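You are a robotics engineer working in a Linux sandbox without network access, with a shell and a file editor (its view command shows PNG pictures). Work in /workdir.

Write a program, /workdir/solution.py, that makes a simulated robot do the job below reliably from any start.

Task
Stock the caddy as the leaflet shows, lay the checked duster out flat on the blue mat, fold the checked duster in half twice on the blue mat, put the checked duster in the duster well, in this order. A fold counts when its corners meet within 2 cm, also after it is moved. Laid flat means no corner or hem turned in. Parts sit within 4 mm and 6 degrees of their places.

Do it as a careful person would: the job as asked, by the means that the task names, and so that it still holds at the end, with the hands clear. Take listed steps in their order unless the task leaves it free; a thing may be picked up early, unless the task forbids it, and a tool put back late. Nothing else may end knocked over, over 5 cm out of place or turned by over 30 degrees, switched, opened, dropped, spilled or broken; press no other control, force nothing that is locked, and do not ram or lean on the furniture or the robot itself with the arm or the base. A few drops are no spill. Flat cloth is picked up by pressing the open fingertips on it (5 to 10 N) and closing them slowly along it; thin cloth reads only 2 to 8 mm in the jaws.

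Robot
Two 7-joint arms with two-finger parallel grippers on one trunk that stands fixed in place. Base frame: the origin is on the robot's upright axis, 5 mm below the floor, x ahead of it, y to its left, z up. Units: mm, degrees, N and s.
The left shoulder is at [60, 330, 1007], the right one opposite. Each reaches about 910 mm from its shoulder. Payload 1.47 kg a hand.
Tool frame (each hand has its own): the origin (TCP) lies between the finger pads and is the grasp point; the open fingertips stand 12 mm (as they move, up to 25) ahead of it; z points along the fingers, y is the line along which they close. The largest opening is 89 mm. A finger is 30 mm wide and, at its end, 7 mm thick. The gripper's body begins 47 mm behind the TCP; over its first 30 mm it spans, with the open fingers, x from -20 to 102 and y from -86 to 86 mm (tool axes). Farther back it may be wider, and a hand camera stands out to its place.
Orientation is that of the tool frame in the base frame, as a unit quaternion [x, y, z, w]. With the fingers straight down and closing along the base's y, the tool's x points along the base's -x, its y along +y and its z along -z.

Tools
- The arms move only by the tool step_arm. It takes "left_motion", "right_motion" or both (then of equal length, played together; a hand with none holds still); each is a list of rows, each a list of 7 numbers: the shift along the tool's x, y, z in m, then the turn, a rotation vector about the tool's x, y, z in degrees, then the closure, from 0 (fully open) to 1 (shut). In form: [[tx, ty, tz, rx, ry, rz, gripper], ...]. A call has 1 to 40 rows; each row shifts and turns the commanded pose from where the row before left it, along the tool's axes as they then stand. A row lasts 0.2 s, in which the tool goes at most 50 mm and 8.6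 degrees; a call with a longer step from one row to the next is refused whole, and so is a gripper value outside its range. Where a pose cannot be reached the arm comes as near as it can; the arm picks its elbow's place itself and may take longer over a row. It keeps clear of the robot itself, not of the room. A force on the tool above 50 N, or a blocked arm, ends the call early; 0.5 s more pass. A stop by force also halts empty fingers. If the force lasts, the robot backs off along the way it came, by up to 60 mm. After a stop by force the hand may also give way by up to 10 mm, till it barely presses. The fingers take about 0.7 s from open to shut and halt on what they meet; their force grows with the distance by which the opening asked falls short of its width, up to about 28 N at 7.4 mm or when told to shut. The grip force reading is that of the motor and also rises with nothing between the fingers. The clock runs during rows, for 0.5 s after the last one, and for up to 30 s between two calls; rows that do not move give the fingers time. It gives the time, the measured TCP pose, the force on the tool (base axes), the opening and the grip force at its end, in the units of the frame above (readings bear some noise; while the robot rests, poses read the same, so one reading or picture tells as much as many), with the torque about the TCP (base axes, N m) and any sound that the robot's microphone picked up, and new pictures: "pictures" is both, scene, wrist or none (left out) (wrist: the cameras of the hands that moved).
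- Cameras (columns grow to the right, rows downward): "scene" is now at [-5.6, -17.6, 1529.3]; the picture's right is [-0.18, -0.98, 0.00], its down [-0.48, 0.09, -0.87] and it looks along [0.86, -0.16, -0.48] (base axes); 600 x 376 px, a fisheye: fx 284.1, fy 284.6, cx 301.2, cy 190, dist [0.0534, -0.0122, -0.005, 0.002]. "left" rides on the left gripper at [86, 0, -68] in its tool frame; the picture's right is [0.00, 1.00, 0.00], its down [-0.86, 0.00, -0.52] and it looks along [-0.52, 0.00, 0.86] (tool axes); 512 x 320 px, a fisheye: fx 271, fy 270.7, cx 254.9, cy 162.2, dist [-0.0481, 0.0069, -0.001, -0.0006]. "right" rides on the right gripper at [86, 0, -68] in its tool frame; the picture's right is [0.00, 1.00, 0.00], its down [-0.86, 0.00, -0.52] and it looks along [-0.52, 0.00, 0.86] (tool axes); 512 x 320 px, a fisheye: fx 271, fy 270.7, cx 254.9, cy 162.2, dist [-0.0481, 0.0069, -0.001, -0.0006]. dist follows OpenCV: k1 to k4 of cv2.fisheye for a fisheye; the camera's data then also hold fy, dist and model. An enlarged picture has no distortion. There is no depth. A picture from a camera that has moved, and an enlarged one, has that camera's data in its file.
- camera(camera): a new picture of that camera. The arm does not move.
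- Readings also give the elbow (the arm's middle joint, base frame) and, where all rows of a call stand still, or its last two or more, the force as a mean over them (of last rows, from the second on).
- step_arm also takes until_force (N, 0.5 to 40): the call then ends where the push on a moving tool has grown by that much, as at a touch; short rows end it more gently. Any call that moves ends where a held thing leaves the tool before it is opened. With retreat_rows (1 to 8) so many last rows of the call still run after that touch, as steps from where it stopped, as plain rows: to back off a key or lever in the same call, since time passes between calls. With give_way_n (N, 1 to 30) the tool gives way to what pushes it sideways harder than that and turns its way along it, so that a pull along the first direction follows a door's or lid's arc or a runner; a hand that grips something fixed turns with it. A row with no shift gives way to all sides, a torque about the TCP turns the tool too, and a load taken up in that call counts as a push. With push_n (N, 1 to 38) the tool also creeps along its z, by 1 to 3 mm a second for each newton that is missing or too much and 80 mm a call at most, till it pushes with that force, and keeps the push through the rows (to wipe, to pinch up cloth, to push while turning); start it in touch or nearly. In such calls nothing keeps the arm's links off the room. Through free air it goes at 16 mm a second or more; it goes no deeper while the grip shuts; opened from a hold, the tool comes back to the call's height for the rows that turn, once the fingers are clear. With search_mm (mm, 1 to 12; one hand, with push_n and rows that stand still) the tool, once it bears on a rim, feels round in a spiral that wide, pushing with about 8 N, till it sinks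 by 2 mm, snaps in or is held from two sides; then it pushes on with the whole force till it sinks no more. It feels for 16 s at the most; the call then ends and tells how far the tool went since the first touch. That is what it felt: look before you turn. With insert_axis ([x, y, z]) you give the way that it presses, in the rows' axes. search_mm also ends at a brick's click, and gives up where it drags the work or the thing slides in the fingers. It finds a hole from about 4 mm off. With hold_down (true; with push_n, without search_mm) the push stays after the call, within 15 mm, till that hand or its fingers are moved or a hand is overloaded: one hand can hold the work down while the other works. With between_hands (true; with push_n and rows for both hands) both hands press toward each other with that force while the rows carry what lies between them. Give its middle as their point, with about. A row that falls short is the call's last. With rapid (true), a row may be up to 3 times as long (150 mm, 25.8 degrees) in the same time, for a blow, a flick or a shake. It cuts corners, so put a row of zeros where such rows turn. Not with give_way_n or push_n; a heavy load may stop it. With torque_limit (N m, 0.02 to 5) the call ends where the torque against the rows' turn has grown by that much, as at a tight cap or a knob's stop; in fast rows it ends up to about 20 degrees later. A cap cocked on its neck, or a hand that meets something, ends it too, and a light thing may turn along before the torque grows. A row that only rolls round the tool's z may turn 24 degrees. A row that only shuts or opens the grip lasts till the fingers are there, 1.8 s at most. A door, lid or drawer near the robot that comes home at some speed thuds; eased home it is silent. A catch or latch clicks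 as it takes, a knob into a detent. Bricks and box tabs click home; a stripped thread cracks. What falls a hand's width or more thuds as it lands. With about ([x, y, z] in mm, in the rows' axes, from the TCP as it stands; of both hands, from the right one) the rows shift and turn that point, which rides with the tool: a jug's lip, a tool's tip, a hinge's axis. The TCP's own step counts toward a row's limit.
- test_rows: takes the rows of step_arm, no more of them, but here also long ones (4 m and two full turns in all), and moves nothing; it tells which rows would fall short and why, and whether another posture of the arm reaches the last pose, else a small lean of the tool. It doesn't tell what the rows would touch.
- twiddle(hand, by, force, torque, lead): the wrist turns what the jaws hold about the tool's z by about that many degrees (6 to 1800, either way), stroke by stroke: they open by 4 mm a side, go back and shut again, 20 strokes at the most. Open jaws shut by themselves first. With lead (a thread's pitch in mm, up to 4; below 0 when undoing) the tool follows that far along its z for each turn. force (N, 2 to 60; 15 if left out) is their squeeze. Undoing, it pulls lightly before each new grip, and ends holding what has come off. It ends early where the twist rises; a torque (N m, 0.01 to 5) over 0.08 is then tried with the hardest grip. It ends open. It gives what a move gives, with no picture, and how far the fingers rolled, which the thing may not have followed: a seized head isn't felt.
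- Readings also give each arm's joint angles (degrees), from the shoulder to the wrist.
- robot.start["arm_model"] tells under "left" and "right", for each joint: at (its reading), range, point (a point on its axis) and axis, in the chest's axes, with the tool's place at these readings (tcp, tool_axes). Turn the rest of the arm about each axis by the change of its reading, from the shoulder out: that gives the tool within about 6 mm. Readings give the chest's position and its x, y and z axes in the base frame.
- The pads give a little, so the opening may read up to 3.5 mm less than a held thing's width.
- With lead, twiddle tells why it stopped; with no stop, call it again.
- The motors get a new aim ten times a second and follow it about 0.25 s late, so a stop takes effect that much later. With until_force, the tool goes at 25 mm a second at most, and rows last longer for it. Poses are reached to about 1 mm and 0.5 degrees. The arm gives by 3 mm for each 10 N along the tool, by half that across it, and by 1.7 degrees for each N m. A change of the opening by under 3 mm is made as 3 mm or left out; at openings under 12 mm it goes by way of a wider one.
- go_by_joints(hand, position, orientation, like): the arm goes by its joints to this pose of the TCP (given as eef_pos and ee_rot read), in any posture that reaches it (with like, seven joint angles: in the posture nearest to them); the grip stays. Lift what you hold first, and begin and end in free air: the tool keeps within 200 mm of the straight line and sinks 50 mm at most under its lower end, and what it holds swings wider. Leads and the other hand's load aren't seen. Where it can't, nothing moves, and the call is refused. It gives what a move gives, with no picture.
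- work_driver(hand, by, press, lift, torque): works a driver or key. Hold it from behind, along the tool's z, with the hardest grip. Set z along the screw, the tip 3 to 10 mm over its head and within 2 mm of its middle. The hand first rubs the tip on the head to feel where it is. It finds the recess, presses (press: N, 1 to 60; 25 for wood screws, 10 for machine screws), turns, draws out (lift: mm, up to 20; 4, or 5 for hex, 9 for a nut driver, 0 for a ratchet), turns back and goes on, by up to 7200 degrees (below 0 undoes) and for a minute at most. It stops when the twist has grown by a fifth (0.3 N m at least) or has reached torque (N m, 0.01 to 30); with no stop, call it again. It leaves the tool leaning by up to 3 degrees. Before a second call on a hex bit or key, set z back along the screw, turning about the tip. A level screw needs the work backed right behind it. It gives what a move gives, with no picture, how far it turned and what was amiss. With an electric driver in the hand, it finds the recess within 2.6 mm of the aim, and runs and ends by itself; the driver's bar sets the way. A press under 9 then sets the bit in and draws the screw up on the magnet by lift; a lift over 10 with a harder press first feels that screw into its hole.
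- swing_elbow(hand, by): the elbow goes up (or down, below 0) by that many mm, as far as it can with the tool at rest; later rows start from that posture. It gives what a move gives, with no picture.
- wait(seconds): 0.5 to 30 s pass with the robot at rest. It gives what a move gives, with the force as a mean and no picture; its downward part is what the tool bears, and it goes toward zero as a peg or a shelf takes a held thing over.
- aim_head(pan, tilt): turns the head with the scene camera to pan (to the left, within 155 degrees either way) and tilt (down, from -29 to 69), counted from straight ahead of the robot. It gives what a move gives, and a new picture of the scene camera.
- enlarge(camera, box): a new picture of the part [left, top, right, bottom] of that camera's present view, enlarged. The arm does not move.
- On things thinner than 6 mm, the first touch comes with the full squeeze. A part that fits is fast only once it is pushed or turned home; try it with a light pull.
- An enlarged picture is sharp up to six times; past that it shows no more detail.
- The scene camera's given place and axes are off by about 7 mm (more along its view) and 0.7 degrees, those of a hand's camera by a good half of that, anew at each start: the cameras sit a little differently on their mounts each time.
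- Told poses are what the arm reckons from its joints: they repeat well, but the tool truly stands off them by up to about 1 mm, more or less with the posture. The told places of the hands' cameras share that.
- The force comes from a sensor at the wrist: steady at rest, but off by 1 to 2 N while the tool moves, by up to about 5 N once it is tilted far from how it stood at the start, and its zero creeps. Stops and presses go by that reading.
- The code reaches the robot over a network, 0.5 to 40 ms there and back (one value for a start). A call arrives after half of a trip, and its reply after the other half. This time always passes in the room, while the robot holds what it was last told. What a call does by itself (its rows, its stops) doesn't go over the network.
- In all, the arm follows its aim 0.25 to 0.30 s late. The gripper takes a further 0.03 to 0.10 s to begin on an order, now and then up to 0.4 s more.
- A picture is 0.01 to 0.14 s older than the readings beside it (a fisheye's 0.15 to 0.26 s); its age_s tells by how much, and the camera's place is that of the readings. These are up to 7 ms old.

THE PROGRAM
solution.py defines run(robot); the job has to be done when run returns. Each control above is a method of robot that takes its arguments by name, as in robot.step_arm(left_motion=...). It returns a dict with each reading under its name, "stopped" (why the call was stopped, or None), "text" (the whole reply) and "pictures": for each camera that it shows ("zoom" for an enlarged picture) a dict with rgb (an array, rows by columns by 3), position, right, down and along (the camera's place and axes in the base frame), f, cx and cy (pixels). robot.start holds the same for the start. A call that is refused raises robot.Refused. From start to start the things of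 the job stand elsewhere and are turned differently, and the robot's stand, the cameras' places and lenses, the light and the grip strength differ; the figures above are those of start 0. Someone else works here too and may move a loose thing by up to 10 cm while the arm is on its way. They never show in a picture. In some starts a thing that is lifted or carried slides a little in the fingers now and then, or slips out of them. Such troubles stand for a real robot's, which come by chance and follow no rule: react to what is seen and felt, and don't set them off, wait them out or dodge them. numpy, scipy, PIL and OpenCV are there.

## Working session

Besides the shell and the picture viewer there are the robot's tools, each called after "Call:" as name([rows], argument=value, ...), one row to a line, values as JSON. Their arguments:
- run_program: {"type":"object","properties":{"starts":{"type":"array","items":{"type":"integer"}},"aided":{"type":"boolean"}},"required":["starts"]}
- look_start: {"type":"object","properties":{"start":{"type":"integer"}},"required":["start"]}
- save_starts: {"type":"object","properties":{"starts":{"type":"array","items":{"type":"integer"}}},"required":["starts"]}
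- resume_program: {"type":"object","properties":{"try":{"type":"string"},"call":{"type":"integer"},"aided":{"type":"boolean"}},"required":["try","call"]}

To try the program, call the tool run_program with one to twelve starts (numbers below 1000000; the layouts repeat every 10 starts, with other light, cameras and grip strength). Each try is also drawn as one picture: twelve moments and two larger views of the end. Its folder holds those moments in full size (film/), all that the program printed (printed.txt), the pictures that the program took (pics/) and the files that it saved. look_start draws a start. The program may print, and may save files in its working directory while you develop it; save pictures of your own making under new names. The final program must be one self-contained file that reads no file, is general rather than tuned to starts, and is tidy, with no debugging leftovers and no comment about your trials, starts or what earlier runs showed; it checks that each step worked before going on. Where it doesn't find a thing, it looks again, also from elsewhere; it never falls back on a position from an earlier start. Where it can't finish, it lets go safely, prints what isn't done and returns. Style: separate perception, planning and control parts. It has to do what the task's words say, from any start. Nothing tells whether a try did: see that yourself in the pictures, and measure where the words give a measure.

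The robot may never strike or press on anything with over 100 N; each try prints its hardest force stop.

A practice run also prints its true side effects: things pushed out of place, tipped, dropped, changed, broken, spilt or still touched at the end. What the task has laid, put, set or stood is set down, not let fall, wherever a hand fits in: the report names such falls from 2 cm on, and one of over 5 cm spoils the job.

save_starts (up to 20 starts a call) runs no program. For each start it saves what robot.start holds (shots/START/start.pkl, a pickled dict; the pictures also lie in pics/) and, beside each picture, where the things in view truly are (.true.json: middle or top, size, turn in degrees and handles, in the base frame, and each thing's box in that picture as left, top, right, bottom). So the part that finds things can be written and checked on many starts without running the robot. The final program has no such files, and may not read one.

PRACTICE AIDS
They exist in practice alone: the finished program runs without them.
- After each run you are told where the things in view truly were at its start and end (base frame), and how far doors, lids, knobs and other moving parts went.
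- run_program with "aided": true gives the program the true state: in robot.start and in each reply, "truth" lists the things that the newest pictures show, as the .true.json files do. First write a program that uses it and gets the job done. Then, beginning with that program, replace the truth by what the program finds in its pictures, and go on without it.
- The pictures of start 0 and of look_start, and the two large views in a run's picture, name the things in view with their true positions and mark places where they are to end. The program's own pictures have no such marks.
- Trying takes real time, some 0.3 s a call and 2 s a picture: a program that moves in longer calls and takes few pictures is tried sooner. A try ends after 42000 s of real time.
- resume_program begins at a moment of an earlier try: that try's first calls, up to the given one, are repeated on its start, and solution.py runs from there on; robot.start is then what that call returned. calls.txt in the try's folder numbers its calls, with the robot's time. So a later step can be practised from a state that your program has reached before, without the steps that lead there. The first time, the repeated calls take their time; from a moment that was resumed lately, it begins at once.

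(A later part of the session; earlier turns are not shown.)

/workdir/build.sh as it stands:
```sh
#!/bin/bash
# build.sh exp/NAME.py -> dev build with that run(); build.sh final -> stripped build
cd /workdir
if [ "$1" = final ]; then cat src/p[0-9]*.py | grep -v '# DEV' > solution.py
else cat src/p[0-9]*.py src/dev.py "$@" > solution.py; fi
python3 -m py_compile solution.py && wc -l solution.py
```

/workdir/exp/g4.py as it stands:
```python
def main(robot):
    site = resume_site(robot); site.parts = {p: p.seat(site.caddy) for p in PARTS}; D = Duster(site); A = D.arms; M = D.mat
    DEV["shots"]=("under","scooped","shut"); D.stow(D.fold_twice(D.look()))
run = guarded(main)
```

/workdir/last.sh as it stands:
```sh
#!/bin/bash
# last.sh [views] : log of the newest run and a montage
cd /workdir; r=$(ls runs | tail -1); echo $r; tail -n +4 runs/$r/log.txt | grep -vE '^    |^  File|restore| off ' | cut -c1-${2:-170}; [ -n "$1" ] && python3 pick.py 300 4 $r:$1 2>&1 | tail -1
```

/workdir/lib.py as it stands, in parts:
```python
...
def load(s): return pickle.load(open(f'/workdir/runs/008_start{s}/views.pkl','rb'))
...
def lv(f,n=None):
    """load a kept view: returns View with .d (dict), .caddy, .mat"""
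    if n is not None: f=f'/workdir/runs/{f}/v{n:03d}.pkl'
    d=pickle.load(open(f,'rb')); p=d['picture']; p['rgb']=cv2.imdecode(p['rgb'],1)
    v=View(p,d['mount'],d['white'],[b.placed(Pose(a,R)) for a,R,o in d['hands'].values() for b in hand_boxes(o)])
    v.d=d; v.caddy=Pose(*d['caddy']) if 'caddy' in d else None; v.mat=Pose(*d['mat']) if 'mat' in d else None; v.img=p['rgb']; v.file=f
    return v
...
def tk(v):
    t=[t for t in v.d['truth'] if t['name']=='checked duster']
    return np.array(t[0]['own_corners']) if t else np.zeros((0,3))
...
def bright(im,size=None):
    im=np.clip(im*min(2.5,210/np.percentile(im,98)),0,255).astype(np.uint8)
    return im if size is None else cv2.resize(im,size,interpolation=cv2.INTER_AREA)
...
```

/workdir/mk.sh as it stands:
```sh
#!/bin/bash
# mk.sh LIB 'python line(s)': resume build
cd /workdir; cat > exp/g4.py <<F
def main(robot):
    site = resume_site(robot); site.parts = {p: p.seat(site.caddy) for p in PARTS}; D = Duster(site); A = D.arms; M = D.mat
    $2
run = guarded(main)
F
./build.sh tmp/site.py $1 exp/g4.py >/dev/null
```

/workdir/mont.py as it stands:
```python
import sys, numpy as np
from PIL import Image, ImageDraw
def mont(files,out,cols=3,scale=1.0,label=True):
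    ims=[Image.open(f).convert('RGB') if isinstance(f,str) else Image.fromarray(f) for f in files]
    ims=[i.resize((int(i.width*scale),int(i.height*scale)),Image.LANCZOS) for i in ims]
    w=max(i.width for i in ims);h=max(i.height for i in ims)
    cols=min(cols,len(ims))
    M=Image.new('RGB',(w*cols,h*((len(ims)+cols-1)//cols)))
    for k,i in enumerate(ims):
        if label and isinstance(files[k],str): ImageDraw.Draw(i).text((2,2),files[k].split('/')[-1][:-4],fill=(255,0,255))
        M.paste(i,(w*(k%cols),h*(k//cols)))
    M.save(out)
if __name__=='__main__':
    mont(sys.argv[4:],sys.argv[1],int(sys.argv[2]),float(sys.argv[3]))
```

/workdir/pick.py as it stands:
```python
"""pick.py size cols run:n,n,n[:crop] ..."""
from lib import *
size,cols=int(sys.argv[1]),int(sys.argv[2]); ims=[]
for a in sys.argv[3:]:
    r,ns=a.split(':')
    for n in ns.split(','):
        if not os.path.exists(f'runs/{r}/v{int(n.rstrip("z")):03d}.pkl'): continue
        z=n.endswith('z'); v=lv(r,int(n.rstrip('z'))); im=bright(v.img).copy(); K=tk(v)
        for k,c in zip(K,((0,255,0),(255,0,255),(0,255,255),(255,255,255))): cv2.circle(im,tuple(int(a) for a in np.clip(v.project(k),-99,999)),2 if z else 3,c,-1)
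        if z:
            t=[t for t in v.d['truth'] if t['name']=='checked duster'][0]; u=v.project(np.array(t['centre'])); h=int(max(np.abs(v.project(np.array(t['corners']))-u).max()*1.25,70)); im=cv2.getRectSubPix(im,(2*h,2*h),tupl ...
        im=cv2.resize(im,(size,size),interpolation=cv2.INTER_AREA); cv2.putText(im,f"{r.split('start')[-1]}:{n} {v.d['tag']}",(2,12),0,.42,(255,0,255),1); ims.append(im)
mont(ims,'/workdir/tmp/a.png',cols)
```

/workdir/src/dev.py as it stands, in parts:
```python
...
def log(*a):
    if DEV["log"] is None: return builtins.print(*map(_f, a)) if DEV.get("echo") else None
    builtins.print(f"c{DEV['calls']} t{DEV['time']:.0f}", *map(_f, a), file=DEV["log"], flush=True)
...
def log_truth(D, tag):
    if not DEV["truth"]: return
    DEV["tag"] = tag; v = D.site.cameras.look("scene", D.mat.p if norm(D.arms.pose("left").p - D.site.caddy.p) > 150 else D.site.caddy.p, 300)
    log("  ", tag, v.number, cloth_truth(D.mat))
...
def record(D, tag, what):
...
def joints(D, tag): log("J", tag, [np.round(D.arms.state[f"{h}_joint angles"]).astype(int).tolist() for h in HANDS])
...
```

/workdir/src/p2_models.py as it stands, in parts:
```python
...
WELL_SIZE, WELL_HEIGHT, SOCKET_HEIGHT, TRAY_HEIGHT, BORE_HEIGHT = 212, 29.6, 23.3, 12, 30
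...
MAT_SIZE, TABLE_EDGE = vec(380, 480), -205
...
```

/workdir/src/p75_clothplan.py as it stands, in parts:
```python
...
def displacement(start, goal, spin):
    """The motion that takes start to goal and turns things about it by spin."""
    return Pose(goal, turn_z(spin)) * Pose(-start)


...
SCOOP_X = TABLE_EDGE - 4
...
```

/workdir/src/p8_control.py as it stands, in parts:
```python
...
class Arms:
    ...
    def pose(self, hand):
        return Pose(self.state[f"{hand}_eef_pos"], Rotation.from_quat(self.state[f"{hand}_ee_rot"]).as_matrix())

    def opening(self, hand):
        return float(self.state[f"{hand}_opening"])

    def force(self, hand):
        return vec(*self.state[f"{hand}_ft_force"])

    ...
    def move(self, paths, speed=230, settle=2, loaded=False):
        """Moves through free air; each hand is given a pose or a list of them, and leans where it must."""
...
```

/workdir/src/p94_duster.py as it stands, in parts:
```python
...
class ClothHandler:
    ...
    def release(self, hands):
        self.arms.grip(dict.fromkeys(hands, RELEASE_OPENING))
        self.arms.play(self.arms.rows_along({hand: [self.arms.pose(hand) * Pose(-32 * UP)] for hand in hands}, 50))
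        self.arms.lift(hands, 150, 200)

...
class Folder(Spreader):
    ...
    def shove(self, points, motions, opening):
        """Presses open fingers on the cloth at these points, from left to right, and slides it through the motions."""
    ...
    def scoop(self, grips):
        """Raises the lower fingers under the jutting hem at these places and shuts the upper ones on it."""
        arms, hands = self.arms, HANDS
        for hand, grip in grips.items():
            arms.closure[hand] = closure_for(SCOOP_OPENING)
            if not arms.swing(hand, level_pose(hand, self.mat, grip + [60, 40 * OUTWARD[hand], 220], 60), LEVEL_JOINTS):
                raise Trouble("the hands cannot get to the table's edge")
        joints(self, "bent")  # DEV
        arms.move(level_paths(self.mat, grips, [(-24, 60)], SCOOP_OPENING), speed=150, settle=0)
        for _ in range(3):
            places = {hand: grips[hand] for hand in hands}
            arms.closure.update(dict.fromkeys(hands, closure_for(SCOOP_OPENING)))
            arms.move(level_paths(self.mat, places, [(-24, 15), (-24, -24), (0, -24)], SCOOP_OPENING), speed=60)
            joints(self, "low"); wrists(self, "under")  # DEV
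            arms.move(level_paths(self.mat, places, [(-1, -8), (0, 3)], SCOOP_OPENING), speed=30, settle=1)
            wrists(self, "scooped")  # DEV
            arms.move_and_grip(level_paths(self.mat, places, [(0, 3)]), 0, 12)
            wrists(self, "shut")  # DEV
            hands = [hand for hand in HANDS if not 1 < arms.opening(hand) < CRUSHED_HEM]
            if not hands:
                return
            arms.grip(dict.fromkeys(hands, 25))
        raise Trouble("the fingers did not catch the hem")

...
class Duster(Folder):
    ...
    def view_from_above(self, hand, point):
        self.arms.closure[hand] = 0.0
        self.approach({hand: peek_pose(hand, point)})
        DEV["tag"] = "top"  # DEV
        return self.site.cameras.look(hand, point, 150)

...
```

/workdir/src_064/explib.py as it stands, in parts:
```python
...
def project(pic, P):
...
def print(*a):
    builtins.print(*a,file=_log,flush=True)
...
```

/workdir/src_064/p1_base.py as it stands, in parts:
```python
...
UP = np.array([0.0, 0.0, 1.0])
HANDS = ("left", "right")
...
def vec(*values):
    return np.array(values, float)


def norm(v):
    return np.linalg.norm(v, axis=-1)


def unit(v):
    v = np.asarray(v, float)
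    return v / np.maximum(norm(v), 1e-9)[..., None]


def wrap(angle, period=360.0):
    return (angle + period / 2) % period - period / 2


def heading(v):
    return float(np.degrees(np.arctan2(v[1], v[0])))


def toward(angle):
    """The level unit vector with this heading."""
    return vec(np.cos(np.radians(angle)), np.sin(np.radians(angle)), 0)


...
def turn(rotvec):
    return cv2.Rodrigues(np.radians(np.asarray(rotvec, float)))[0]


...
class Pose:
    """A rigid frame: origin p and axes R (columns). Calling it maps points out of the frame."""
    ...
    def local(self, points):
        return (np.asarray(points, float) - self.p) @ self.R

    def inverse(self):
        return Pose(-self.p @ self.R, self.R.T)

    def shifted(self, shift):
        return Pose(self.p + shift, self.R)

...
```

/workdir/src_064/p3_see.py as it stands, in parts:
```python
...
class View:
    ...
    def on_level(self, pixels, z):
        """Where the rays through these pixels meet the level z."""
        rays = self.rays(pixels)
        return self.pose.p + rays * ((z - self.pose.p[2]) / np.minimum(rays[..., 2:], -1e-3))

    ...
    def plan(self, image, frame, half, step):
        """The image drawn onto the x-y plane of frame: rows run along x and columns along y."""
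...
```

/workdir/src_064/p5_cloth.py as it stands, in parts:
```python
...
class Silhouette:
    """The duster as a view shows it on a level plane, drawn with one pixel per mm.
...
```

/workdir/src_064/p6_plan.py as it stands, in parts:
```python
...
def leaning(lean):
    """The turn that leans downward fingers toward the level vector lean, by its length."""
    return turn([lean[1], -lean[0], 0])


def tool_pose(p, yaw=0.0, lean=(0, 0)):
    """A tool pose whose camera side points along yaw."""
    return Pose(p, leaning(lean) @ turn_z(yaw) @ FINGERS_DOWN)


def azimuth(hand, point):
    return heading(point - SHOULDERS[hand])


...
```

Call:
resume_program(try="074_start54", call=260, aided=true)

```text
start 54: the program ran to its end; ended at 739 s after 109 calls; force stops 0; side effects: none; picture: runs/085_start54/film.png
truly, at the start (base frame, mm): chalk carton middle [520.0, 564.0, 801.0], turned 79.0 degrees; chalk carton middle [561.0, 451.0, 801.0], turned -90.0 degrees; chalk carton middle [553.0, 174.0, 801.0], turned 165.0 degrees; chalk carton middle [562.0, 275.0, 801.0], turned -90.0 degrees; board rubber middle [626.0, 75.0, 776.0], turned 177.0 degrees; chalk holder middle [716.0, 105.0, 810.0], turned -90.0 degrees; checked duster middle [763.0, -196.0, 764.0], its own corners [[747.0, -144.0, 748.0], [671.0, -176.0, 763.0], [808.0, -312.0, 748.0], [799.0, -149.0, 753.0]], 29% lying open; blue mat top [705.0, -169.0, 747.0], turned -90.0 degrees; duster well top [735.0, 260.0, 763.0], turned -90.0 degrees; caddy kit board middle [687.0, 331.0, 765.0], turned -90.0 degrees; blackboard caddy middle [735.0, 331.0, 776.0], turned -90.0 degrees
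truly, at the end (base frame, mm): chalk carton middle [758.0, 475.0, 806.0], turned 90.0 degrees; chalk carton middle [653.0, 475.0, 806.0], turned -90.0 degrees; chalk carton middle [810.0, 475.0, 806.0], turned -90.0 degrees; chalk carton middle [705.0, 475.0, 806.0], turned -90.0 degrees; board rubber middle [780.0, 398.0, 781.0], turned -90.0 degrees; chalk holder middle [666.0, 397.0, 817.0], turned -77.0 degrees; checked duster middle [731.0, 267.0, 767.0], its own corners [[806.0, 217.0, 769.0], [796.0, 196.0, 764.0], [795.0, 197.0, 767.0], [795.0, 194.0, 768.0]], 26% lying open; blue mat top [705.0, -169.0, 747.0], turned -90.0 degrees; duster well top [735.0, 261.0, 763.0], turned -90.0 degrees; caddy kit board middle [687.0, 331.0, 765.0], turned -90.0 degrees; blackboard caddy middle [735.0, 332.0, 776.0], turned -90.0 degrees; school t-shirt middle [976.0, 278.0, 783.0], its own corners (two of the hem, then the upper outer ends) [[896.0, 282.0, 749.0], [971.0, 300.0, 749.0], [993.0, 179.0, 748.0], [915.0, 350.0, 750.0]], the middle of its top edge [1068.0, 225.0, 749.0], 17% lying open
```

```bash
cd /workdir && ./last.sh 4,6,8,5,7,9,12z,13z,14z,23z,24z,27 230
```

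```text
085_start54
c8 t544 LOOK 2 share 1.05 [293 292 300 290] rag 7 | [[-180,178,-2],[-158,-101,3],[123,-84,1],[110,203,-1]] open 0.97 top 6
c14 t558 slid [[left 0.00 [0.4 0.6 3.3]] [right 0.00 [ 1.2 -0.7  2.7]]]
c18 t563 LOOK 3 share 0.99 [273 293 279 291] rag 3 | [[-217,177,-7],[-222,-101,-4],[63,-108,2],[73,178,-1]] open 0.97 top 5
c20 t570 J bent [[0 24 60 127 70 -56 37] [9 -11 -11 162 -18 -32 98]]
c22 t575 J low [[23 60 40 121 48 -75 58] [14 45 -1 157 2 -77 92]]
c24 t575    under [4 5] [[-217,177,-7],[-222,-100,-4],[63,-108,2],[73,178,-1]] open 0.97 top 5 [[-193.7  147.9   -7. ] [-194.1  -70.4   -6.4]] [43.90 43.90] [[-0.4  0.  -0.4] [ 0.7 -1.4 -0.9]]
c27 t577    scooped [6 7] [[-216,176,7],[-215,-101,15],[63,-108,2],[73,178,-1]] open 0.97 top 15 [[-195.8  146.2   19.5] [-195.3  -70.8   19.7]] [43.90 43.90] [[-0.1 -0.3 -0.4] [ 0.7 -1.5 -0.8]]
c30 t580    shut [8 9] [[-214,177,11],[-219,-102,13],[63,-108,2],[73,178,-1]] open 0.97 top 13 [[-208.2  148.3    3.7] [-209.   -72.3    2.3]] [2.00 2.00] [[-0.1  0.  -0.4] [ 0.8 -0.9  0.2]]
c31 t585 J hang [[9 13 64 124 86 -61 32] [9 -45 5 173 4 -12 91]]
c32 t590 J far [[17 54 35 98 42 -59 45] [4 35 3 131 -5 -56 90]]
c34 t592 trailed 10 [-186.2  163.9    0. ] 0.09
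c35 t592 trailed 11 [-161.8 -118.6    0. ] 0.10
c35 t592 places {left:[-209.   149.1    0. ] right:[-209.   -72.8    0. ]} {left:[-224.   183.1    0. ] right:[-224.  -106.8    0. ]} {left:[-171.4  131.8    0. ] right:[-146.5  -86.6    0. ]} [[-93,179,73],[-99,-102,73],[-154,-11
c36 t595    down None  [[-170.7  132.3   14.1] [-145.1  -86.3   13.9]] [2.00 2.00] [[-0.3 -0.3 -0.4] [ 0.5 -1.1 -0.5]]
c39 t599 J up [[15 34 56 122 68 -69 41] [5 -7 1 166 -5 -41 92]]
c43 t607 LOOK 12 share 0.52 [141 299 145 289] rag 4 | [[-187,157,0],[-158,-117,6],[-154,-120,-2],[-183,164,-2]] open 0.5 top 8
c43 t607 RESULT F1 9.00 
c48 t623 slid [[right 0.00 [ 0.3 -1.7  3.1]]]
c52 t629 LOOK 13 share 0.52 [294 136 299 150] rag 8 | [[-178,40,0],[95,25,6],[98,28,-2],[-183,46,-2]] open 0.49 top 6
c52 t629 RESULT TURNED 9.00 
c57 t641 slid [[right 0.00 [ 1.7 -1.1  3.7]]]
c61 t648 LOOK 14 share 0.50 [278 142 279 145] rag 6 | [[-214,40,-1],[64,43,6],[68,47,-2],[-220,45,-6]] open 0.5 top 7
c63 t654 J bent [[56 9 -4 135 68 -38 51] [4 -2 33 152 42 -34 69]]
c65 t659 J low [[56 47 1 131 48 -56 88] [14 50 29 143 32 -75 74]]
c67 t659    under [15 16] [[-214,40,-1],[64,43,6],[68,47,-2],[-220,45,-6]] open 0.5 top 7 [[-193.7  172.1   -7. ] [-194.7   71.4   -6.9]] [43.90 43.90] [[-0.3 -0.1 -0.6] [ 0.4 -1.  -0.3]]
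c70 t661    scooped [17 18] [[-213,41,9],[64,43,6],[68,47,-2],[-218,46,11]] open 0.5 top 14 [[-195.1  171.6   20.5] [-195.2   71.5   19.4]] [43.90 43.90] [[-0.4 -0.2 -0.7] [ 0.6 -1.4 -0.5]]
c73 t664    shut [19 20] [[-214,41,10],[63,43,6],[68,47,-2],[-219,46,12]] open 0.51 top 12 [[-209.1  174.6    2.2] [-209.1   69.1    4.4]] [2.30 2.60] [[-0.5 -1.1  0.1] [ 1.  -0.4  1.4]]
c74 t670 J hang [[150 57 -102 143 65 7 85] [8 -22 46 148 88 -28 38]]
c75 t674 J far [[71 53 -43 114 24 -35 113] [5 43 28 119 26 -57 62]]
c77 t677 trailed 21 [-160.8  205.3    0. ] 0.10
c78 t677 trailed 22 [-161.4   54.4    0. ] 0.07
c78 t677 places {left:[-209.   174.5    0. ] right:[-209.    68.6    0. ]} {left:[-224.   190.5    0. ] right:[-224.    40.6    0. ]} {left:[-145.8  189.3    0. ] right:[-146.4   82.4    0. ]} [[-93,41,69],[-158,61,-2],[-156,60,5]
c79 t680    down None  [[-145.   188.9   14.4] [-145.5   82.4   13.2]] [2.30 2.60] [[-0.4 -1.9 -0.6] [ 0.3  0.5 -0.4]]
c82 t683 J up [[116 29 -68 142 49 -25 89] [4 10 45 146 54 -49 60]]
c86 t693 LOOK 23 share 0.28 [156 148 151 147] rag 3 | [[-156,56,3],[-158,60,-2],[-157,59,0],[-162,59,2]] open 0.25 top 20
c86 t693 RESULT F2 7.00 
c91 t708 slid [[right 0.00 [ 0.2 -0.8  2.6]]]
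c95 t715 LOOK 24 share 0.28 [155 145 153 148] rag 12 | [[71,68,3],[66,66,-2],[68,67,0],[67,62,2]] open 0.26 top 18
c95 t715 RESULT READY 7.00 
c101 t729 gather 24 [[left [  0.4 183.3] [-2.  4. -6.] 37 11.60]] [[-0.6  1.4  5. ]]
c102 t729    pinched 25 [[71,65,3],[67,64,-2],[68,65,0],[67,60,2]] open 0.24 top 27
c104 t734    down 26 [[104,384,19],[94,363,14],[93,364,17],[93,361,18]] open 0.25 top 41
c109 t739 RESULT WELL 26.00 [[104,384,19],[94,363,14],[93,364,17],[93,361,18]] open 0.26 top 34
```

View /workdir/tmp/a.png

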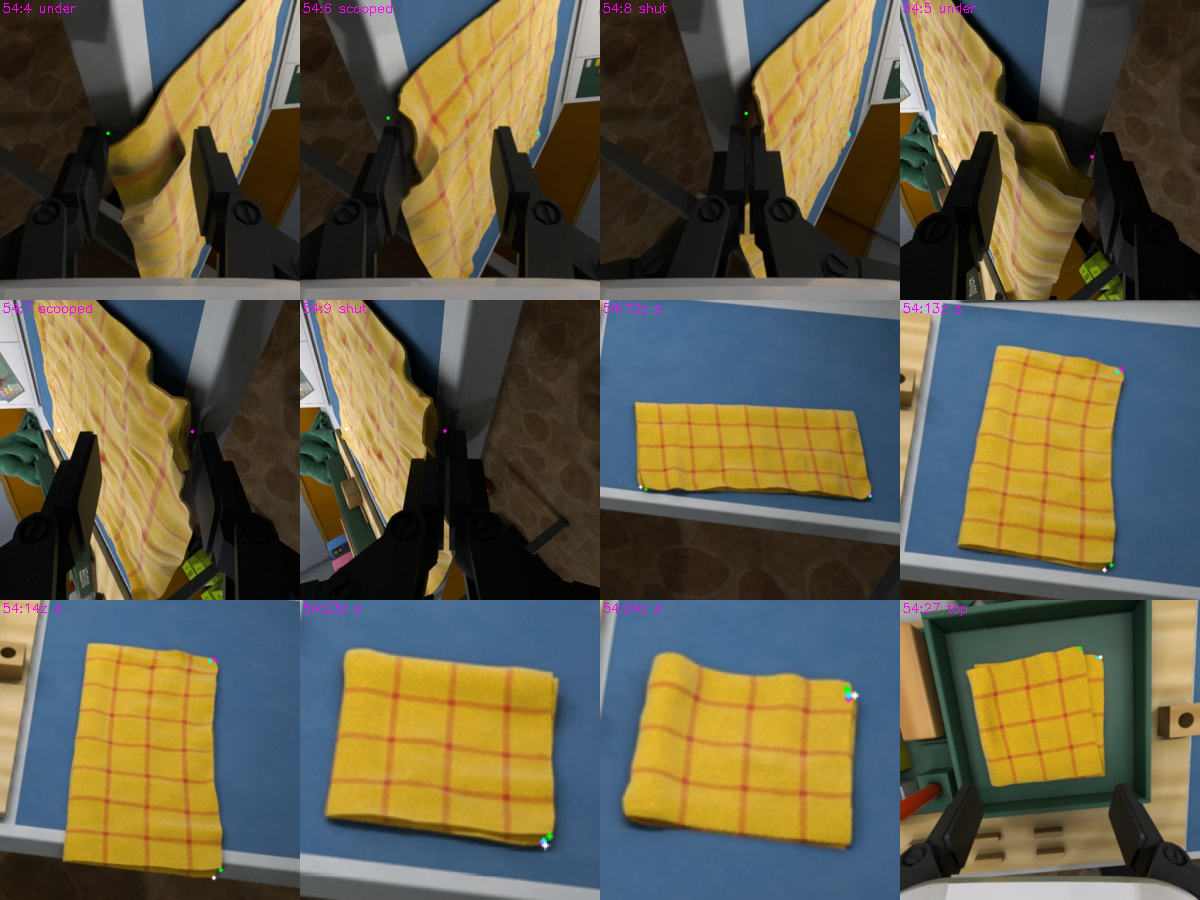

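```bash
cd /workdir; cat > tmp/st.py <<'E'
import pickle,glob,numpy as np,sys
for d in sorted(glob.glob('/workdir/runs/05[04]*')):
    R=[]
    try:
        with open(d+'/rec.pkl','rb') as f:
            while True: R.append(pickle.load(f))
    except (EOFError,FileNotFoundError): pass
    for i,r in enumerate(R):
        if r['tag']=='WELL':
            a,b,c=R[i-2],R[i-1],r
            D=lambda K:np.linalg.norm(K[:,None]-K,axis=-1)[np.triu_indices(4,1)].round().astype(int)
            print(d[-8:],a['tag'],D(a['K']),D(b['K']),D(c['K']),b.get('op'))
E
python3 tmp/st.py; ls runs/085_start54/film; python3 pick.py 400 3 085_start54:25z,26z,27z
```

```text
_start54 F2 [ 7 13 19 14 23 27] [ 8 12 20 14 22 26] [ 3 14 22 15 24 23] {'left': 4.3}
_start60 F2 [24 24 22  8 14  7] [23 23 21  9 14  7] [21 20 20  5  8  5] {'left': 6.0}
_start61 F2 [31 33 25 28 27 28] [31 33 24 27 27 28] [29 35 24 20 26 29] {'left': 3.1}
_start63 F2 [32 21 16 26 36 18] [30 21 17 27 36 18] [22 26 23 23 34 19] {'left': 3.2}
_start63 F2 [41 42 27 25 41 26] [43 43 26 24 41 26] [28 31 20 21 34 22] {'left': 3.6}
_start64 F2 [29 10 39 25 64 47] [31 10 38 25 65 48] [38 26 23 22 60 48] {'left': 2.8}
_start67 F2 [ 9 45 16 40 20 53] [ 9 45 15 40 20 52] [ 7 13 12 11 19 22] {'left': 4.8}
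_start69 F2 [13 25 14 18 26 35] [14 27 13 18 25 34] [14 25 14 15 27 36] {'left': 4.4}
_start69 F2 [21 21 26  5 43 40] [23 22 25  6 45 42] [21 18 29  8 47 41] {'left': 3.6}
00_536s.png
01_537s.png
02_537s.png
03_567s.png
04_597s.png
05_629s.png
06_629s.png
07_664s.png
08_700s.png
09_738s.png
10_738s.png
11_739s.png
```

View /workdir/tmp/a.png

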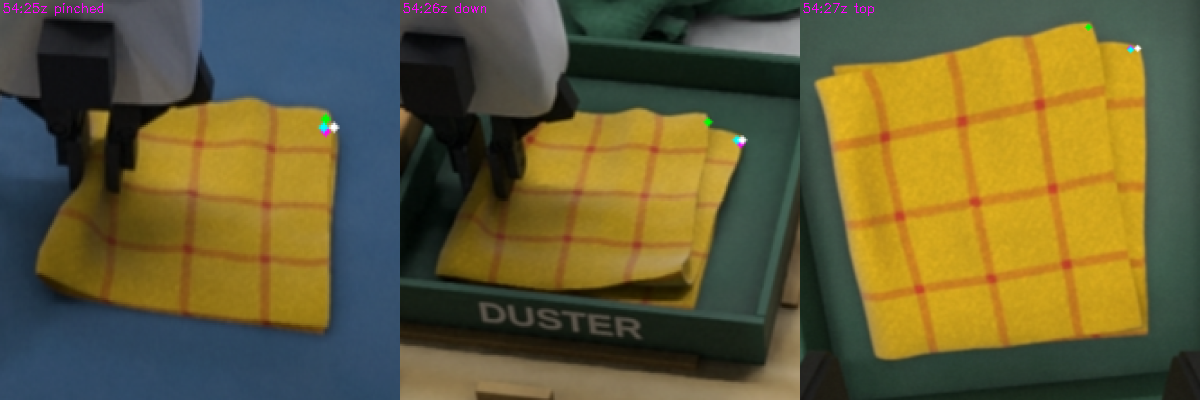

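```bash
cd /workdir && python3 - <<'E'
p='src/p94_duster.py'; s=open(p).read()
s=s.replace("arms, hands = self.arms, HANDS\n","arms, hands = self.arms, list(grips)\n").replace("hands = [hand for hand in HANDS if not 1 <","hands = [hand for hand in grips if not 1 <")
open(p,'w').write(s)
E
cat > exp/cs.py <<'E'
def held_pose(frame, tip, way, lean, tilt=0):
    way += frame.yaw
    return Pose(frame(tip), leaning(tilt * toward(way + 90)) @ tool_pose([0,0,0], way + 90, lean * toward(way)).R) * Pose([0, 0, -25])
def cstow(D, square, over=25):
    A, M, C = D.arms, D.mat, D.site.caddy
    q = [c.p for c in square.corners]; mid = np.mean(q, 0); y0 = 110; r = norm(q[0] - mid); spin = wrap(180 + M.yaw - heading(q[0] - mid))
    D.shove([mid], [displacement(mid, M([-85, y0, 0]), spin), displacement(mid, M([TABLE_EDGE - over + r, y0, 0]), spin)], 70)
    D.scoop({"left": vec(SCOOP_X, y0, 0)})
    P = vec(-84, y0, 0)
    arc = lambda way, r, z, lean: held_pose(M, P - r * toward(way) + z * UP, way, lean)
    A.move({"left": [held_pose(M, [SCOOP_X + 2, y0, 25], -10, 56), arc(-30, 118, 45, 50), arc(-42, 112, 50, 5)]}, speed=70, loaded=True); joints(D, "flip"); log_truth(D, "flip")
    A.move({"left": [arc(-65, 115, 50, 10), arc(-90, 130, 55, 15), held_pose(C, (-105, -110, 58), -100, 15)]}, speed=80, loaded=True); joints(D, "a"); log_truth(D, "a")
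    A.move({"left": [held_pose(C, (-50, -35, 52), -120, 10), held_pose(C, (20, 28, 30), -130, 5, 5), held_pose(C, (62, 62, 12), -135, 0, 10)]}, speed=80, loaded=True); joints(D, "b"); log_truth(D, "b"); log(A.opening("left"), A.force("left"))
    D.release(["left"])
    square = Silhouette(D.view_from_above("left", C.p), C, (WELL_SIZE / 2,) * 2); record(D, "WELL", square)
E
./mk.sh exp/cs.py 'DEV["shots"]=("under","scooped","shut"); cstow(D, D.look())'
```

```text
(no output)
```

Call:
resume_program(try="085_start54", call=346, aided=true)

```text
start 54: the program ran to its end; ended at 736 s after 30 calls; force stops 0; side effects: chalk cloth is still touched; picture: runs/086_start54/film.png
truly, at the start (base frame, mm): chalk carton middle [520.0, 564.0, 801.0], turned 79.0 degrees; chalk carton middle [561.0, 451.0, 801.0], turned -90.0 degrees; chalk carton middle [553.0, 174.0, 801.0], turned 165.0 degrees; chalk carton middle [562.0, 275.0, 801.0], turned -90.0 degrees; board rubber middle [626.0, 75.0, 776.0], turned 177.0 degrees; chalk holder middle [716.0, 105.0, 810.0], turned -90.0 degrees; checked duster middle [763.0, -196.0, 764.0], its own corners [[747.0, -144.0, 748.0], [671.0, -176.0, 763.0], [808.0, -312.0, 748.0], [799.0, -149.0, 753.0]], 29% lying open; blue mat top [705.0, -169.0, 747.0], turned -90.0 degrees; duster well top [735.0, 260.0, 763.0], turned -90.0 degrees; caddy kit board middle [687.0, 331.0, 765.0], turned -90.0 degrees; blackboard caddy middle [735.0, 331.0, 776.0], turned -90.0 degrees
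truly, at the end (base frame, mm): chalk carton middle [758.0, 475.0, 806.0], turned 90.0 degrees; chalk carton middle [653.0, 475.0, 806.0], turned -90.0 degrees; chalk carton middle [810.0, 475.0, 806.0], turned -90.0 degrees; chalk carton middle [705.0, 475.0, 806.0], turned -90.0 degrees; board rubber middle [780.0, 398.0, 781.0], turned -90.0 degrees; chalk holder middle [666.0, 397.0, 817.0], turned -77.0 degrees; checked duster middle [614.0, 11.0, 759.0], its own corners [[591.0, 62.0, 814.0], [597.0, 65.0, 811.0], [596.0, 64.0, 812.0], [599.0, 65.0, 818.0]], 22% lying open; blue mat top [705.0, -169.0, 747.0], turned -90.0 degrees; duster well top [735.0, 261.0, 763.0], turned -90.0 degrees; caddy kit board middle [687.0, 331.0, 765.0], turned -90.0 degrees; blackboard caddy middle [735.0, 332.0, 776.0], turned -90.0 degrees; school t-shirt middle [976.0, 278.0, 783.0], its own corners (two of the hem, then the upper outer ends) [[896.0, 282.0, 749.0], [971.0, 300.0, 749.0], [993.0, 179.0, 748.0], [915.0, 350.0, 750.0]], the middle of its top edge [1068.0, 225.0, 749.0], 17% lying open
EXC Trouble('the left hand fell short of its aim')
```

```bash
cd /workdir && tail -28 runs/085_start54/calls.txt | head -8 | cut -c1-100; ./last.sh 3z,4,6,8,10,11,12,13 230
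```

```text
342 683.4 s step_arm
343 686.6 s go_by_joints
344 690.9 s go_by_joints
345 692.9 s step_arm
346 692.9 s enlarge
347 696.8 s step_arm
348 698.3 s step_arm
349 700.1 s step_arm
086_start54
c12 t709 slid [[right 0.00 [ 1.3 -1.1  3.3]]]
c16 t716 LOOK 3 share 0.27 [152 147 150 145] rag 14 | [[-221,103,2],[-216,107,-8],[-220,106,-1],[-223,109,1]] open 0.26 top 18
c17 t720 J bent [[2 40 68 117 67 -70 28] [-19 15 -11 77 3 89 -30]]
c19 t724 J low [[25 65 44 112 50 -76 51] [-19 15 -11 77 3 89 -30]]
c21 t724    under [4 5] [[-221,103,2],[-216,107,-8],[-220,106,-1],[-223,109,1]] open 0.26 top 18 [[-194.6  107.7   -7.1] [-166.9 -420.9  326.7]] [43.60 69.60] [[-0.2 -0.2 -0.3] [ 0.8 -0.9 -0.1]]
c24 t726    scooped [6 7] [[-218,103,16],[-217,107,11],[-217,105,12],[-219,109,16]] open 0.26 top 18 [[-195.2  107.3   19.7] [-166.9 -420.9  326.7]] [43.60 69.60] [[-0.5 -0.5 -0.6] [ 0.7 -0.5 -0.3]]
c27 t730    shut [8 9] [[-220,103,14],[-218,107,10],[-218,105,11],[-222,109,14]] open 0.26 top 18 [[-207.8  109.3    4.2] [-167.  -420.9  326.7]] [4.30 69.60] [[ 0.3 -0.2  2.9] [ 0.6 -0.5 -0.6]]
c28 t734 J flip [[12 67 57 57 127 -74 -74] [-19 15 -11 77 3 89 -30]]
c29 t734    flip 10 [[-173,179,62],[-171,184,60],[-172,182,60],[-169,184,65]] open 0.23 top 65
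c30 t736 Traceback (most recent call last):
<run_path>.Trouble: the left hand fell short of its aim
```

View /workdir/tmp/a.png

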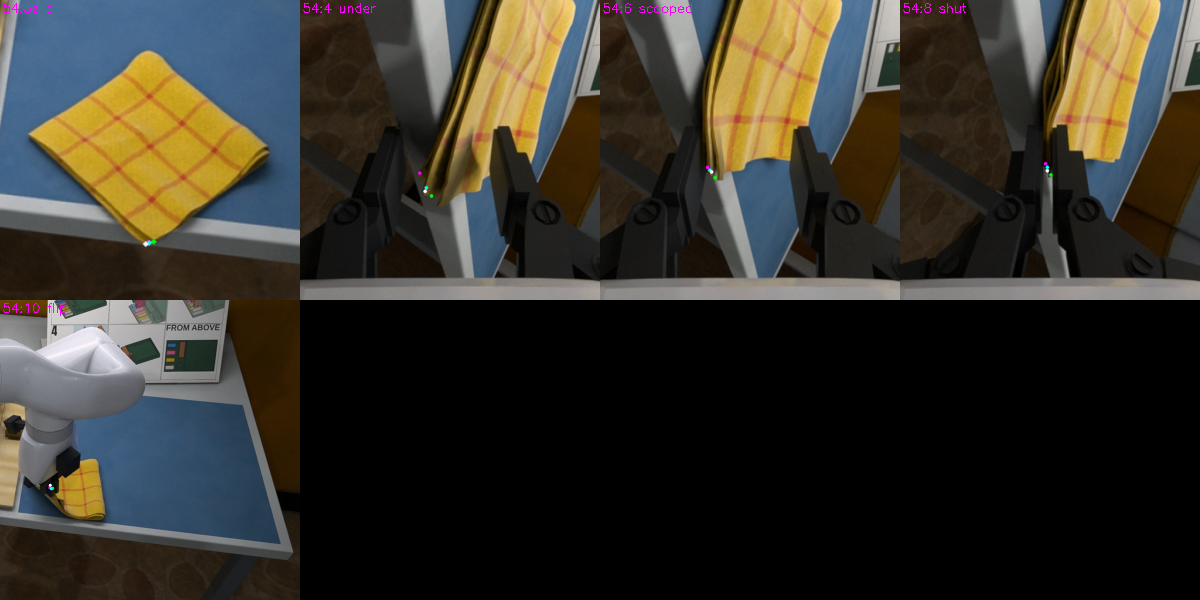

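```bash
cd /workdir && ls shots | head -30; cat > tmp/kin.py <<'E'
import sys; sys.path.insert(0,'/workdir')
from lib import *
from scipy.optimize import least_squares
S=pickle.load(open(sorted(glob.glob('/workdir/shots/*/start.pkl'))[0],'rb'))
AM=S['arm_model']
def fk(hand,q):
    m=AM[hand]; T=Pose()
    for j,a in zip(m['joints'],q):
        R=turn(unit(j['axis'])*(a-j['at'])); p=np.array(j['point']); T=T*Pose(p-R@p,R)
    return Pose([0,0,1007])*T*Pose(m['tcp'],np.array(m['tool_axes']).T)
def ik(hand,pose,like,w=0.02):
    like=np.array(like,float)
    def f(q):
        e=pose.inverse()*fk(hand,q); return np.r_[e.p,3*Rotation.from_matrix(e.R).as_rotvec(degrees=True),w*(q-like)]
    r=np.array([j['range'] for j in AM[hand]['joints']]).T
    s=least_squares(f,like,bounds=r); return s.x,norm(s.fun[:6])
if __name__=='__main__':
    print(str(AM['left'])[:1200]); print(fk('left',S['left_joint angles']).p,S['left_eef_pos'])
E
python3 tmp/kin.py
```

```text
0
1
10
11
12
13
14
15
16
17
18
19
2
3
4
5
6
7
8
9
{'at': [51.27, -19.53, -13.95, 115.13, -4.66, 83.93, -141.27], 'range': [[-175.0, 175.0], [-116.0, 118.0], [-175.0, 175.0], [-3.0, 181.0], [-175.0, 175.0], [-95.0, 178.0], [-175.0, 175.0]], 'point': [[60.0, 330.0, 0.0], [60.0, 330.0, 0.0], [-1.3, 406.4, 276.1], [38.6, 376.9, 293.2], [315.2, 164.2, 333.5], [315.2, 164.2, 333.5], [374.5, 116.9, 236.5]], 'axis': [[0.0, 0.0, -1.0], [0.7801, 0.6257, 0.0], [0.2092, -0.2608, -0.9425], [0.6149, 0.7845, -0.0806], [-0.7772, 0.6202, 0.1065], [0.6237, 0.7816, 0.0002], [0.0005, -0.0006, 1.0]], 'slides': [False, False, False, False, False, False, False], 'tcp': [374.5, 117.0, 86.7], 'tool_axes': [[-1.0, -0.0024, 0.0005], [-0.0024, 1.0, 0.0006], [-0.0005, 0.0006, -1.0]]}Traceback (most recent call last):
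  File "/workdir/tmp/kin.py", line 18, in <module>
    print(str(AM['left'])[:1200]); print(fk('left',S['left_joint angles']).p,S['left_eef_pos'])
                                         ~~^^^^^^^^^^^^^^^^^^^^^^^^^^^^^^^
  File "/workdir/tmp/kin.py", line 8, in fk
    for j,a in zip(m['joints'],q):
                   ~^^^^^^^^^^
KeyError: 'joints'
```

```bash
cd /workdir && python3 - <<'E'
s=open('tmp/kin.py').read()
s=s.replace("""    for j,a in zip(m['joints'],q):
        R=turn(unit(j['axis'])*(a-j['at'])); p=np.array(j['point']); T=T*Pose(p-R@p,R)""","""    for ax,at,p,a in zip(m['axis'],m['at'],m['point'],q):
        R=turn(unit(ax)*(a-at)); p=np.array(p); T=T*Pose(p-R@p,R)""").replace("np.array([j['range'] for j in AM[hand]['joints']]).T","np.array(AM[hand]['range']).T").replace("print(str(AM['left'])[:1200]); ","")
open('tmp/kin.py','w').write(s)
E
cat > tmp/k2.py <<'E'
from kin import *
exec(open('/workdir/exp/cs.py').read())
M=Pose([704,-168,749.5])
print(fk('left',[25,65,44,112,50,-76,51])([0,0,25])-M.p, fk('left',[56,47,1,131,48,-56,88])([0,0,25])-M.p)
for mat in ((704,-168),(673,-255),(711,-302),(714,-64),(699,-124)):
  M=Pose([*mat,749.5]); y0=110
  for like in ([25,65,44,112,50,-76,51],[56,47,1,131,48,-56,88]):
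    a,e=ik('left',held_pose(M,[-186,y0+59,45],-30,50),like)
    b,e2=ik('left',held_pose(M,[-167,y0+75,50],-42,5),[35,20,0,105,0,50,90])
    print(mat,a.round(),b.round(),round(e+e2,1),[M.local(fk('left',q)([0,0,25])).round().tolist() for q in np.linspace(a,b,5)[1:-1]])
E
cd tmp && python3 k2.py
```

```text
[-194.34  107.35   -5.94] [-194.    169.46   -5.88]
(704, -168) [ -3.  44.  53. 139.  35. -53.  45.] [ 32.  25.   1. 109.   0.  40.  81.] 0.0 [[-179.0, 120.0, 15.0], [-178.0, 105.0, 3.0], [-175.0, 127.0, 12.0]]
(704, -168) [ 39.  29.   3. 143.  14. -42.  86.] [ 32.  25.   1. 109.   0.  40.  81.] 0.0 [[-172.0, 149.0, 24.0], [-165.0, 144.0, 18.0], [-163.0, 156.0, 26.0]]
(673, -255) [ 13.  49.  52. 127.  48. -58.  40.] [ 40.  30.   2. 102.  -2.  43.  91.] 0.0 [[-180.0, 98.0, 30.0], [-187.0, 71.0, 22.0], [-186.0, 101.0, 23.0]]
(673, -255) [ 54.  33.   3. 133.  35. -39.  78.] [ 40.  30.   2. 102.  -2.  43.  91.] 0.0 [[-186.0, 126.0, 28.0], [-187.0, 112.0, 24.0], [-181.0, 132.0, 31.0]]
(711, -302) [ 20.  53.  48. 111.  53. -52.  32.] [41. 41.  2. 83. -2. 51. 92.] 0.0 [[-174.0, 88.0, 47.0], [-183.0, 56.0, 43.0], [-187.0, 89.0, 35.0]]
(711, -302) [ 59.  39.  -2. 119.  40. -31.  73.] [41. 41.  2. 83. -2. 51. 92.] 0.0 [[-190.0, 118.0, 30.0], [-193.0, 103.0, 27.0], [-186.0, 126.0, 33.0]]
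(714, -64) [-26.  39.  55. 152.  18. -50.  49.] [ 24.  19.  -1. 119.   3.  37.  68.] 0.0 [[-181.0, 147.0, -2.0], [-174.0, 146.0, -19.0], [-168.0, 161.0, -0.0]]
(714, -64) [ 25.  25.  -4. 152. -11. -48.  93.] [ 24.  19.  -1. 119.   3.  37.  68.] 0.0 [[-156.0, 177.0, 22.0], [-142.0, 185.0, 15.0], [-146.0, 188.0, 24.0]]
(699, -124) [-12.  41.  54. 147.  29. -54.  48.] [ 29.  21.   0. 116.   2.  38.  76.] 0.0 [[-180.0, 131.0, 6.0], [-176.0, 122.0, -8.0], [-171.0, 141.0, 6.0]]
(699, -124) [ 34.  26.   1. 150.   5. -46.  89.] [ 29.  21.   0. 116.   2.  38.  76.] 0.0 [[-166.0, 160.0, 23.0], [-156.0, 159.0, 16.0], [-156.0, 168.0, 25.0]]
```

```bash
cd /workdir && python3 - <<'E'
s=open('exp/cs.py').read()
a=s.index('    A.move({"left": [held_pose(M, [SCOOP_X + 2'); b=s.index('    A.move({"left": [arc(-65')
s=s[:a]+'''    az = azimuth("left", M([-180, y0 + 65, 0])) - M.yaw
    A.move({"left": [held_pose(M, [SCOOP_X + 2, y0, 25], -10, 56), arc(az, 116, 45, 52)]}, speed=70); joints(D, "pre")
    A.state.update(A.robot.swing_elbow(hand="left", by=200)); joints(D, "elbow")
    A.move({"left": [arc(az, 112, 50, 0)]}, speed=70, loaded=True); joints(D, "flip"); log_truth(D, "flip")
'''+s[b:]
open('exp/cs.py','w').write(s)
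E
./mk.sh exp/cs.py 'cstow(D, D.look())'
```

```text
(no output)
```

Call:
resume_program(try="085_start54", call=346, aided=true)

```text
start 54: the program ran to its end; ended at 750 s after 34 calls; force stops 0; side effects: none; picture: runs/087_start54/film.png
truly, at the start (base frame, mm): chalk carton middle [520.0, 564.0, 801.0], turned 79.0 degrees; chalk carton middle [561.0, 451.0, 801.0], turned -90.0 degrees; chalk carton middle [553.0, 174.0, 801.0], turned 165.0 degrees; chalk carton middle [562.0, 275.0, 801.0], turned -90.0 degrees; board rubber middle [626.0, 75.0, 776.0], turned 177.0 degrees; chalk holder middle [716.0, 105.0, 810.0], turned -90.0 degrees; checked duster middle [763.0, -196.0, 764.0], its own corners [[747.0, -144.0, 748.0], [671.0, -176.0, 763.0], [808.0, -312.0, 748.0], [799.0, -149.0, 753.0]], 29% lying open; blue mat top [705.0, -169.0, 747.0], turned -90.0 degrees; duster well top [735.0, 260.0, 763.0], turned -90.0 degrees; caddy kit board middle [687.0, 331.0, 765.0], turned -90.0 degrees; blackboard caddy middle [735.0, 331.0, 776.0], turned -90.0 degrees
truly, at the end (base frame, mm): chalk carton middle [758.0, 475.0, 806.0], turned 90.0 degrees; chalk carton middle [653.0, 475.0, 806.0], turned -90.0 degrees; chalk carton middle [810.0, 475.0, 806.0], turned -90.0 degrees; chalk carton middle [705.0, 475.0, 806.0], turned -90.0 degrees; board rubber middle [780.0, 398.0, 781.0], turned -90.0 degrees; chalk holder middle [666.0, 397.0, 817.0], turned -77.0 degrees; checked duster middle [756.0, 272.0, 767.0], its own corners [[805.0, 341.0, 771.0], [819.0, 344.0, 764.0], [815.0, 344.0, 768.0], [819.0, 342.0, 771.0]], 25% lying open; blue mat top [705.0, -169.0, 747.0], turned -90.0 degrees; duster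 well top [735.0, 261.0, 763.0], turned -90.0 degrees; caddy kit board middle [687.0, 331.0, 765.0], turned -90.0 degrees; blackboard caddy middle [735.0, 332.0, 776.0], turned -90.0 degrees; school t-shirt middle [976.0, 278.0, 783.0], its own corners (two of the hem, then the upper outer ends) [[896.0, 282.0, 749.0], [971.0, 300.0, 749.0], [993.0, 179.0, 748.0], [915.0, 350.0, 750.0]], the middle of its top edge [1068.0, 225.0, 749.0], 17% lying open
```

```bash
cd /workdir && ./last.sh 4z,5z,6z,7 230
```

```text
087_start54
c12 t709 slid [[right 0.00 [ 1.9 -1.1  3.5]]]
c16 t716 LOOK 3 share 0.27 [151 147 150 144] rag 13 | [[-221,105,2],[-216,109,-8],[-219,107,-1],[-223,111,1]] open 0.26 top 18
c17 t719 J bent [[1 40 69 117 67 -69 28] [-19 16 -11 76 3 89 -31]]
c19 t724 J low [[25 65 44 112 50 -76 51] [-19 16 -11 76 3 89 -31]]
c19 t724    under None  [[-194.7  108.7   -7.3] [-163.4 -422.7  324. ]] [43.60 69.60] [[-0.5 -0.1 -0.2] [ 0.6 -0.9 -0.3]]
c20 t726    scooped None  [[-194.8  106.8   20.3] [-163.5 -422.7  324. ]] [43.60 69.60] [[-0.6 -0.4 -0.4] [ 0.4 -1.  -0.4]]
c21 t729    shut None  [[-208.3  110.4    4.5] [-163.5 -422.7  324. ]] [4.30 69.60] [[ 0.6 -0.4  2.6] [ 0.4 -1.  -0.2]]
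c22 t731 J pre [[-10 45 53 142 25 -52 45] [-19 16 -11 76 3 89 -31]]
c23 t733 J elbow [[11 33 28 144 12 -47 70] [-19 16 -11 76 3 89 -31]]
c24 t735 J flip [[59 31 -28 103 18 50 78] [-19 16 -11 76 3 89 -31]]
c25 t735    flip 4 [[-179,167,62],[-177,173,61],[-178,171,61],[-175,174,69]] open 0.23 top 69
c26 t739 J a [[21 32 -11 95 25 56 -13] [-19 16 -11 76 3 89 -31]]
c27 t739    a 5 [[-79,321,87],[-71,322,85],[-73,321,85],[-70,322,93]] open 0.21 top 93
c28 t743 J b [[2 62 -7 52 15 61 -53] [-19 16 -11 76 3 89 -31]]
c29 t743    b 6 [[87,496,39],[95,491,41],[93,492,40],[93,491,47]] open 0.24 top 47
c29 t743 4.30 [-0.6 -0.3  1.1]
c34 t750 RESULT WELL 16.00 [[103,508,21],[117,511,14],[113,511,18],[117,509,21]] open 0.25 top 32
```

View /workdir/tmp/a.png

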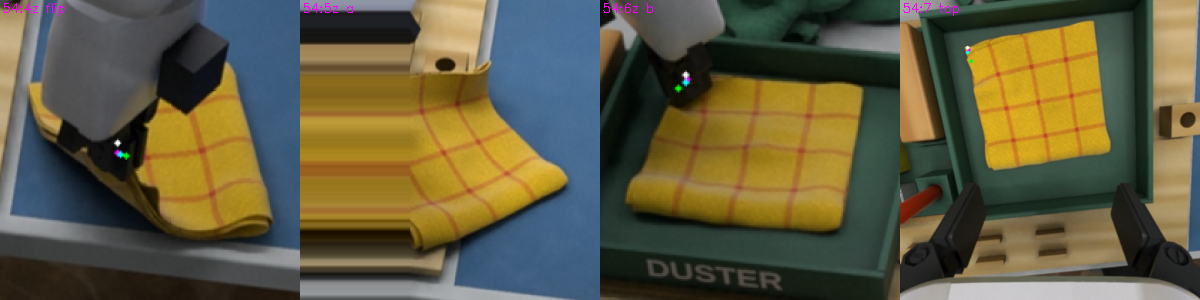

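```bash
cd /workdir; cat > tmp/w.py <<'E'
import sys; sys.path.insert(0,'/workdir')
from lib import *
ims=[]
for a in sys.argv[1:]:
    r,n=a.split(':'); v=lv(r,int(n)); F=v.caddy.shifted(4*UP)
    im=bright(v.plan(v.raw,F,(110,110),0.5)).copy()
    for k,c in zip(tk(v),((0,255,0),(255,0,255),(0,255,255),(255,255,255))):
        u=(F.local(v.on_level(v.project(k),F.p[2]))[:2]+110)[::-1]*2; cv2.circle(im,(int(u[0]),int(u[1])),2,c,-1)
    im=im[::-1,::-1].copy(); cv2.putText(im,a,(2,14),0,.5,(255,0,255),1); ims.append(im if len(sys.argv)<5 else cv2.resize(im,(240,240),interpolation=cv2.INTER_AREA))
mont(ims,'/workdir/tmp/a.png',min(len(ims),5))
E
python3 tmp/w.py 087_start54:7
```

```text
(no output)
```

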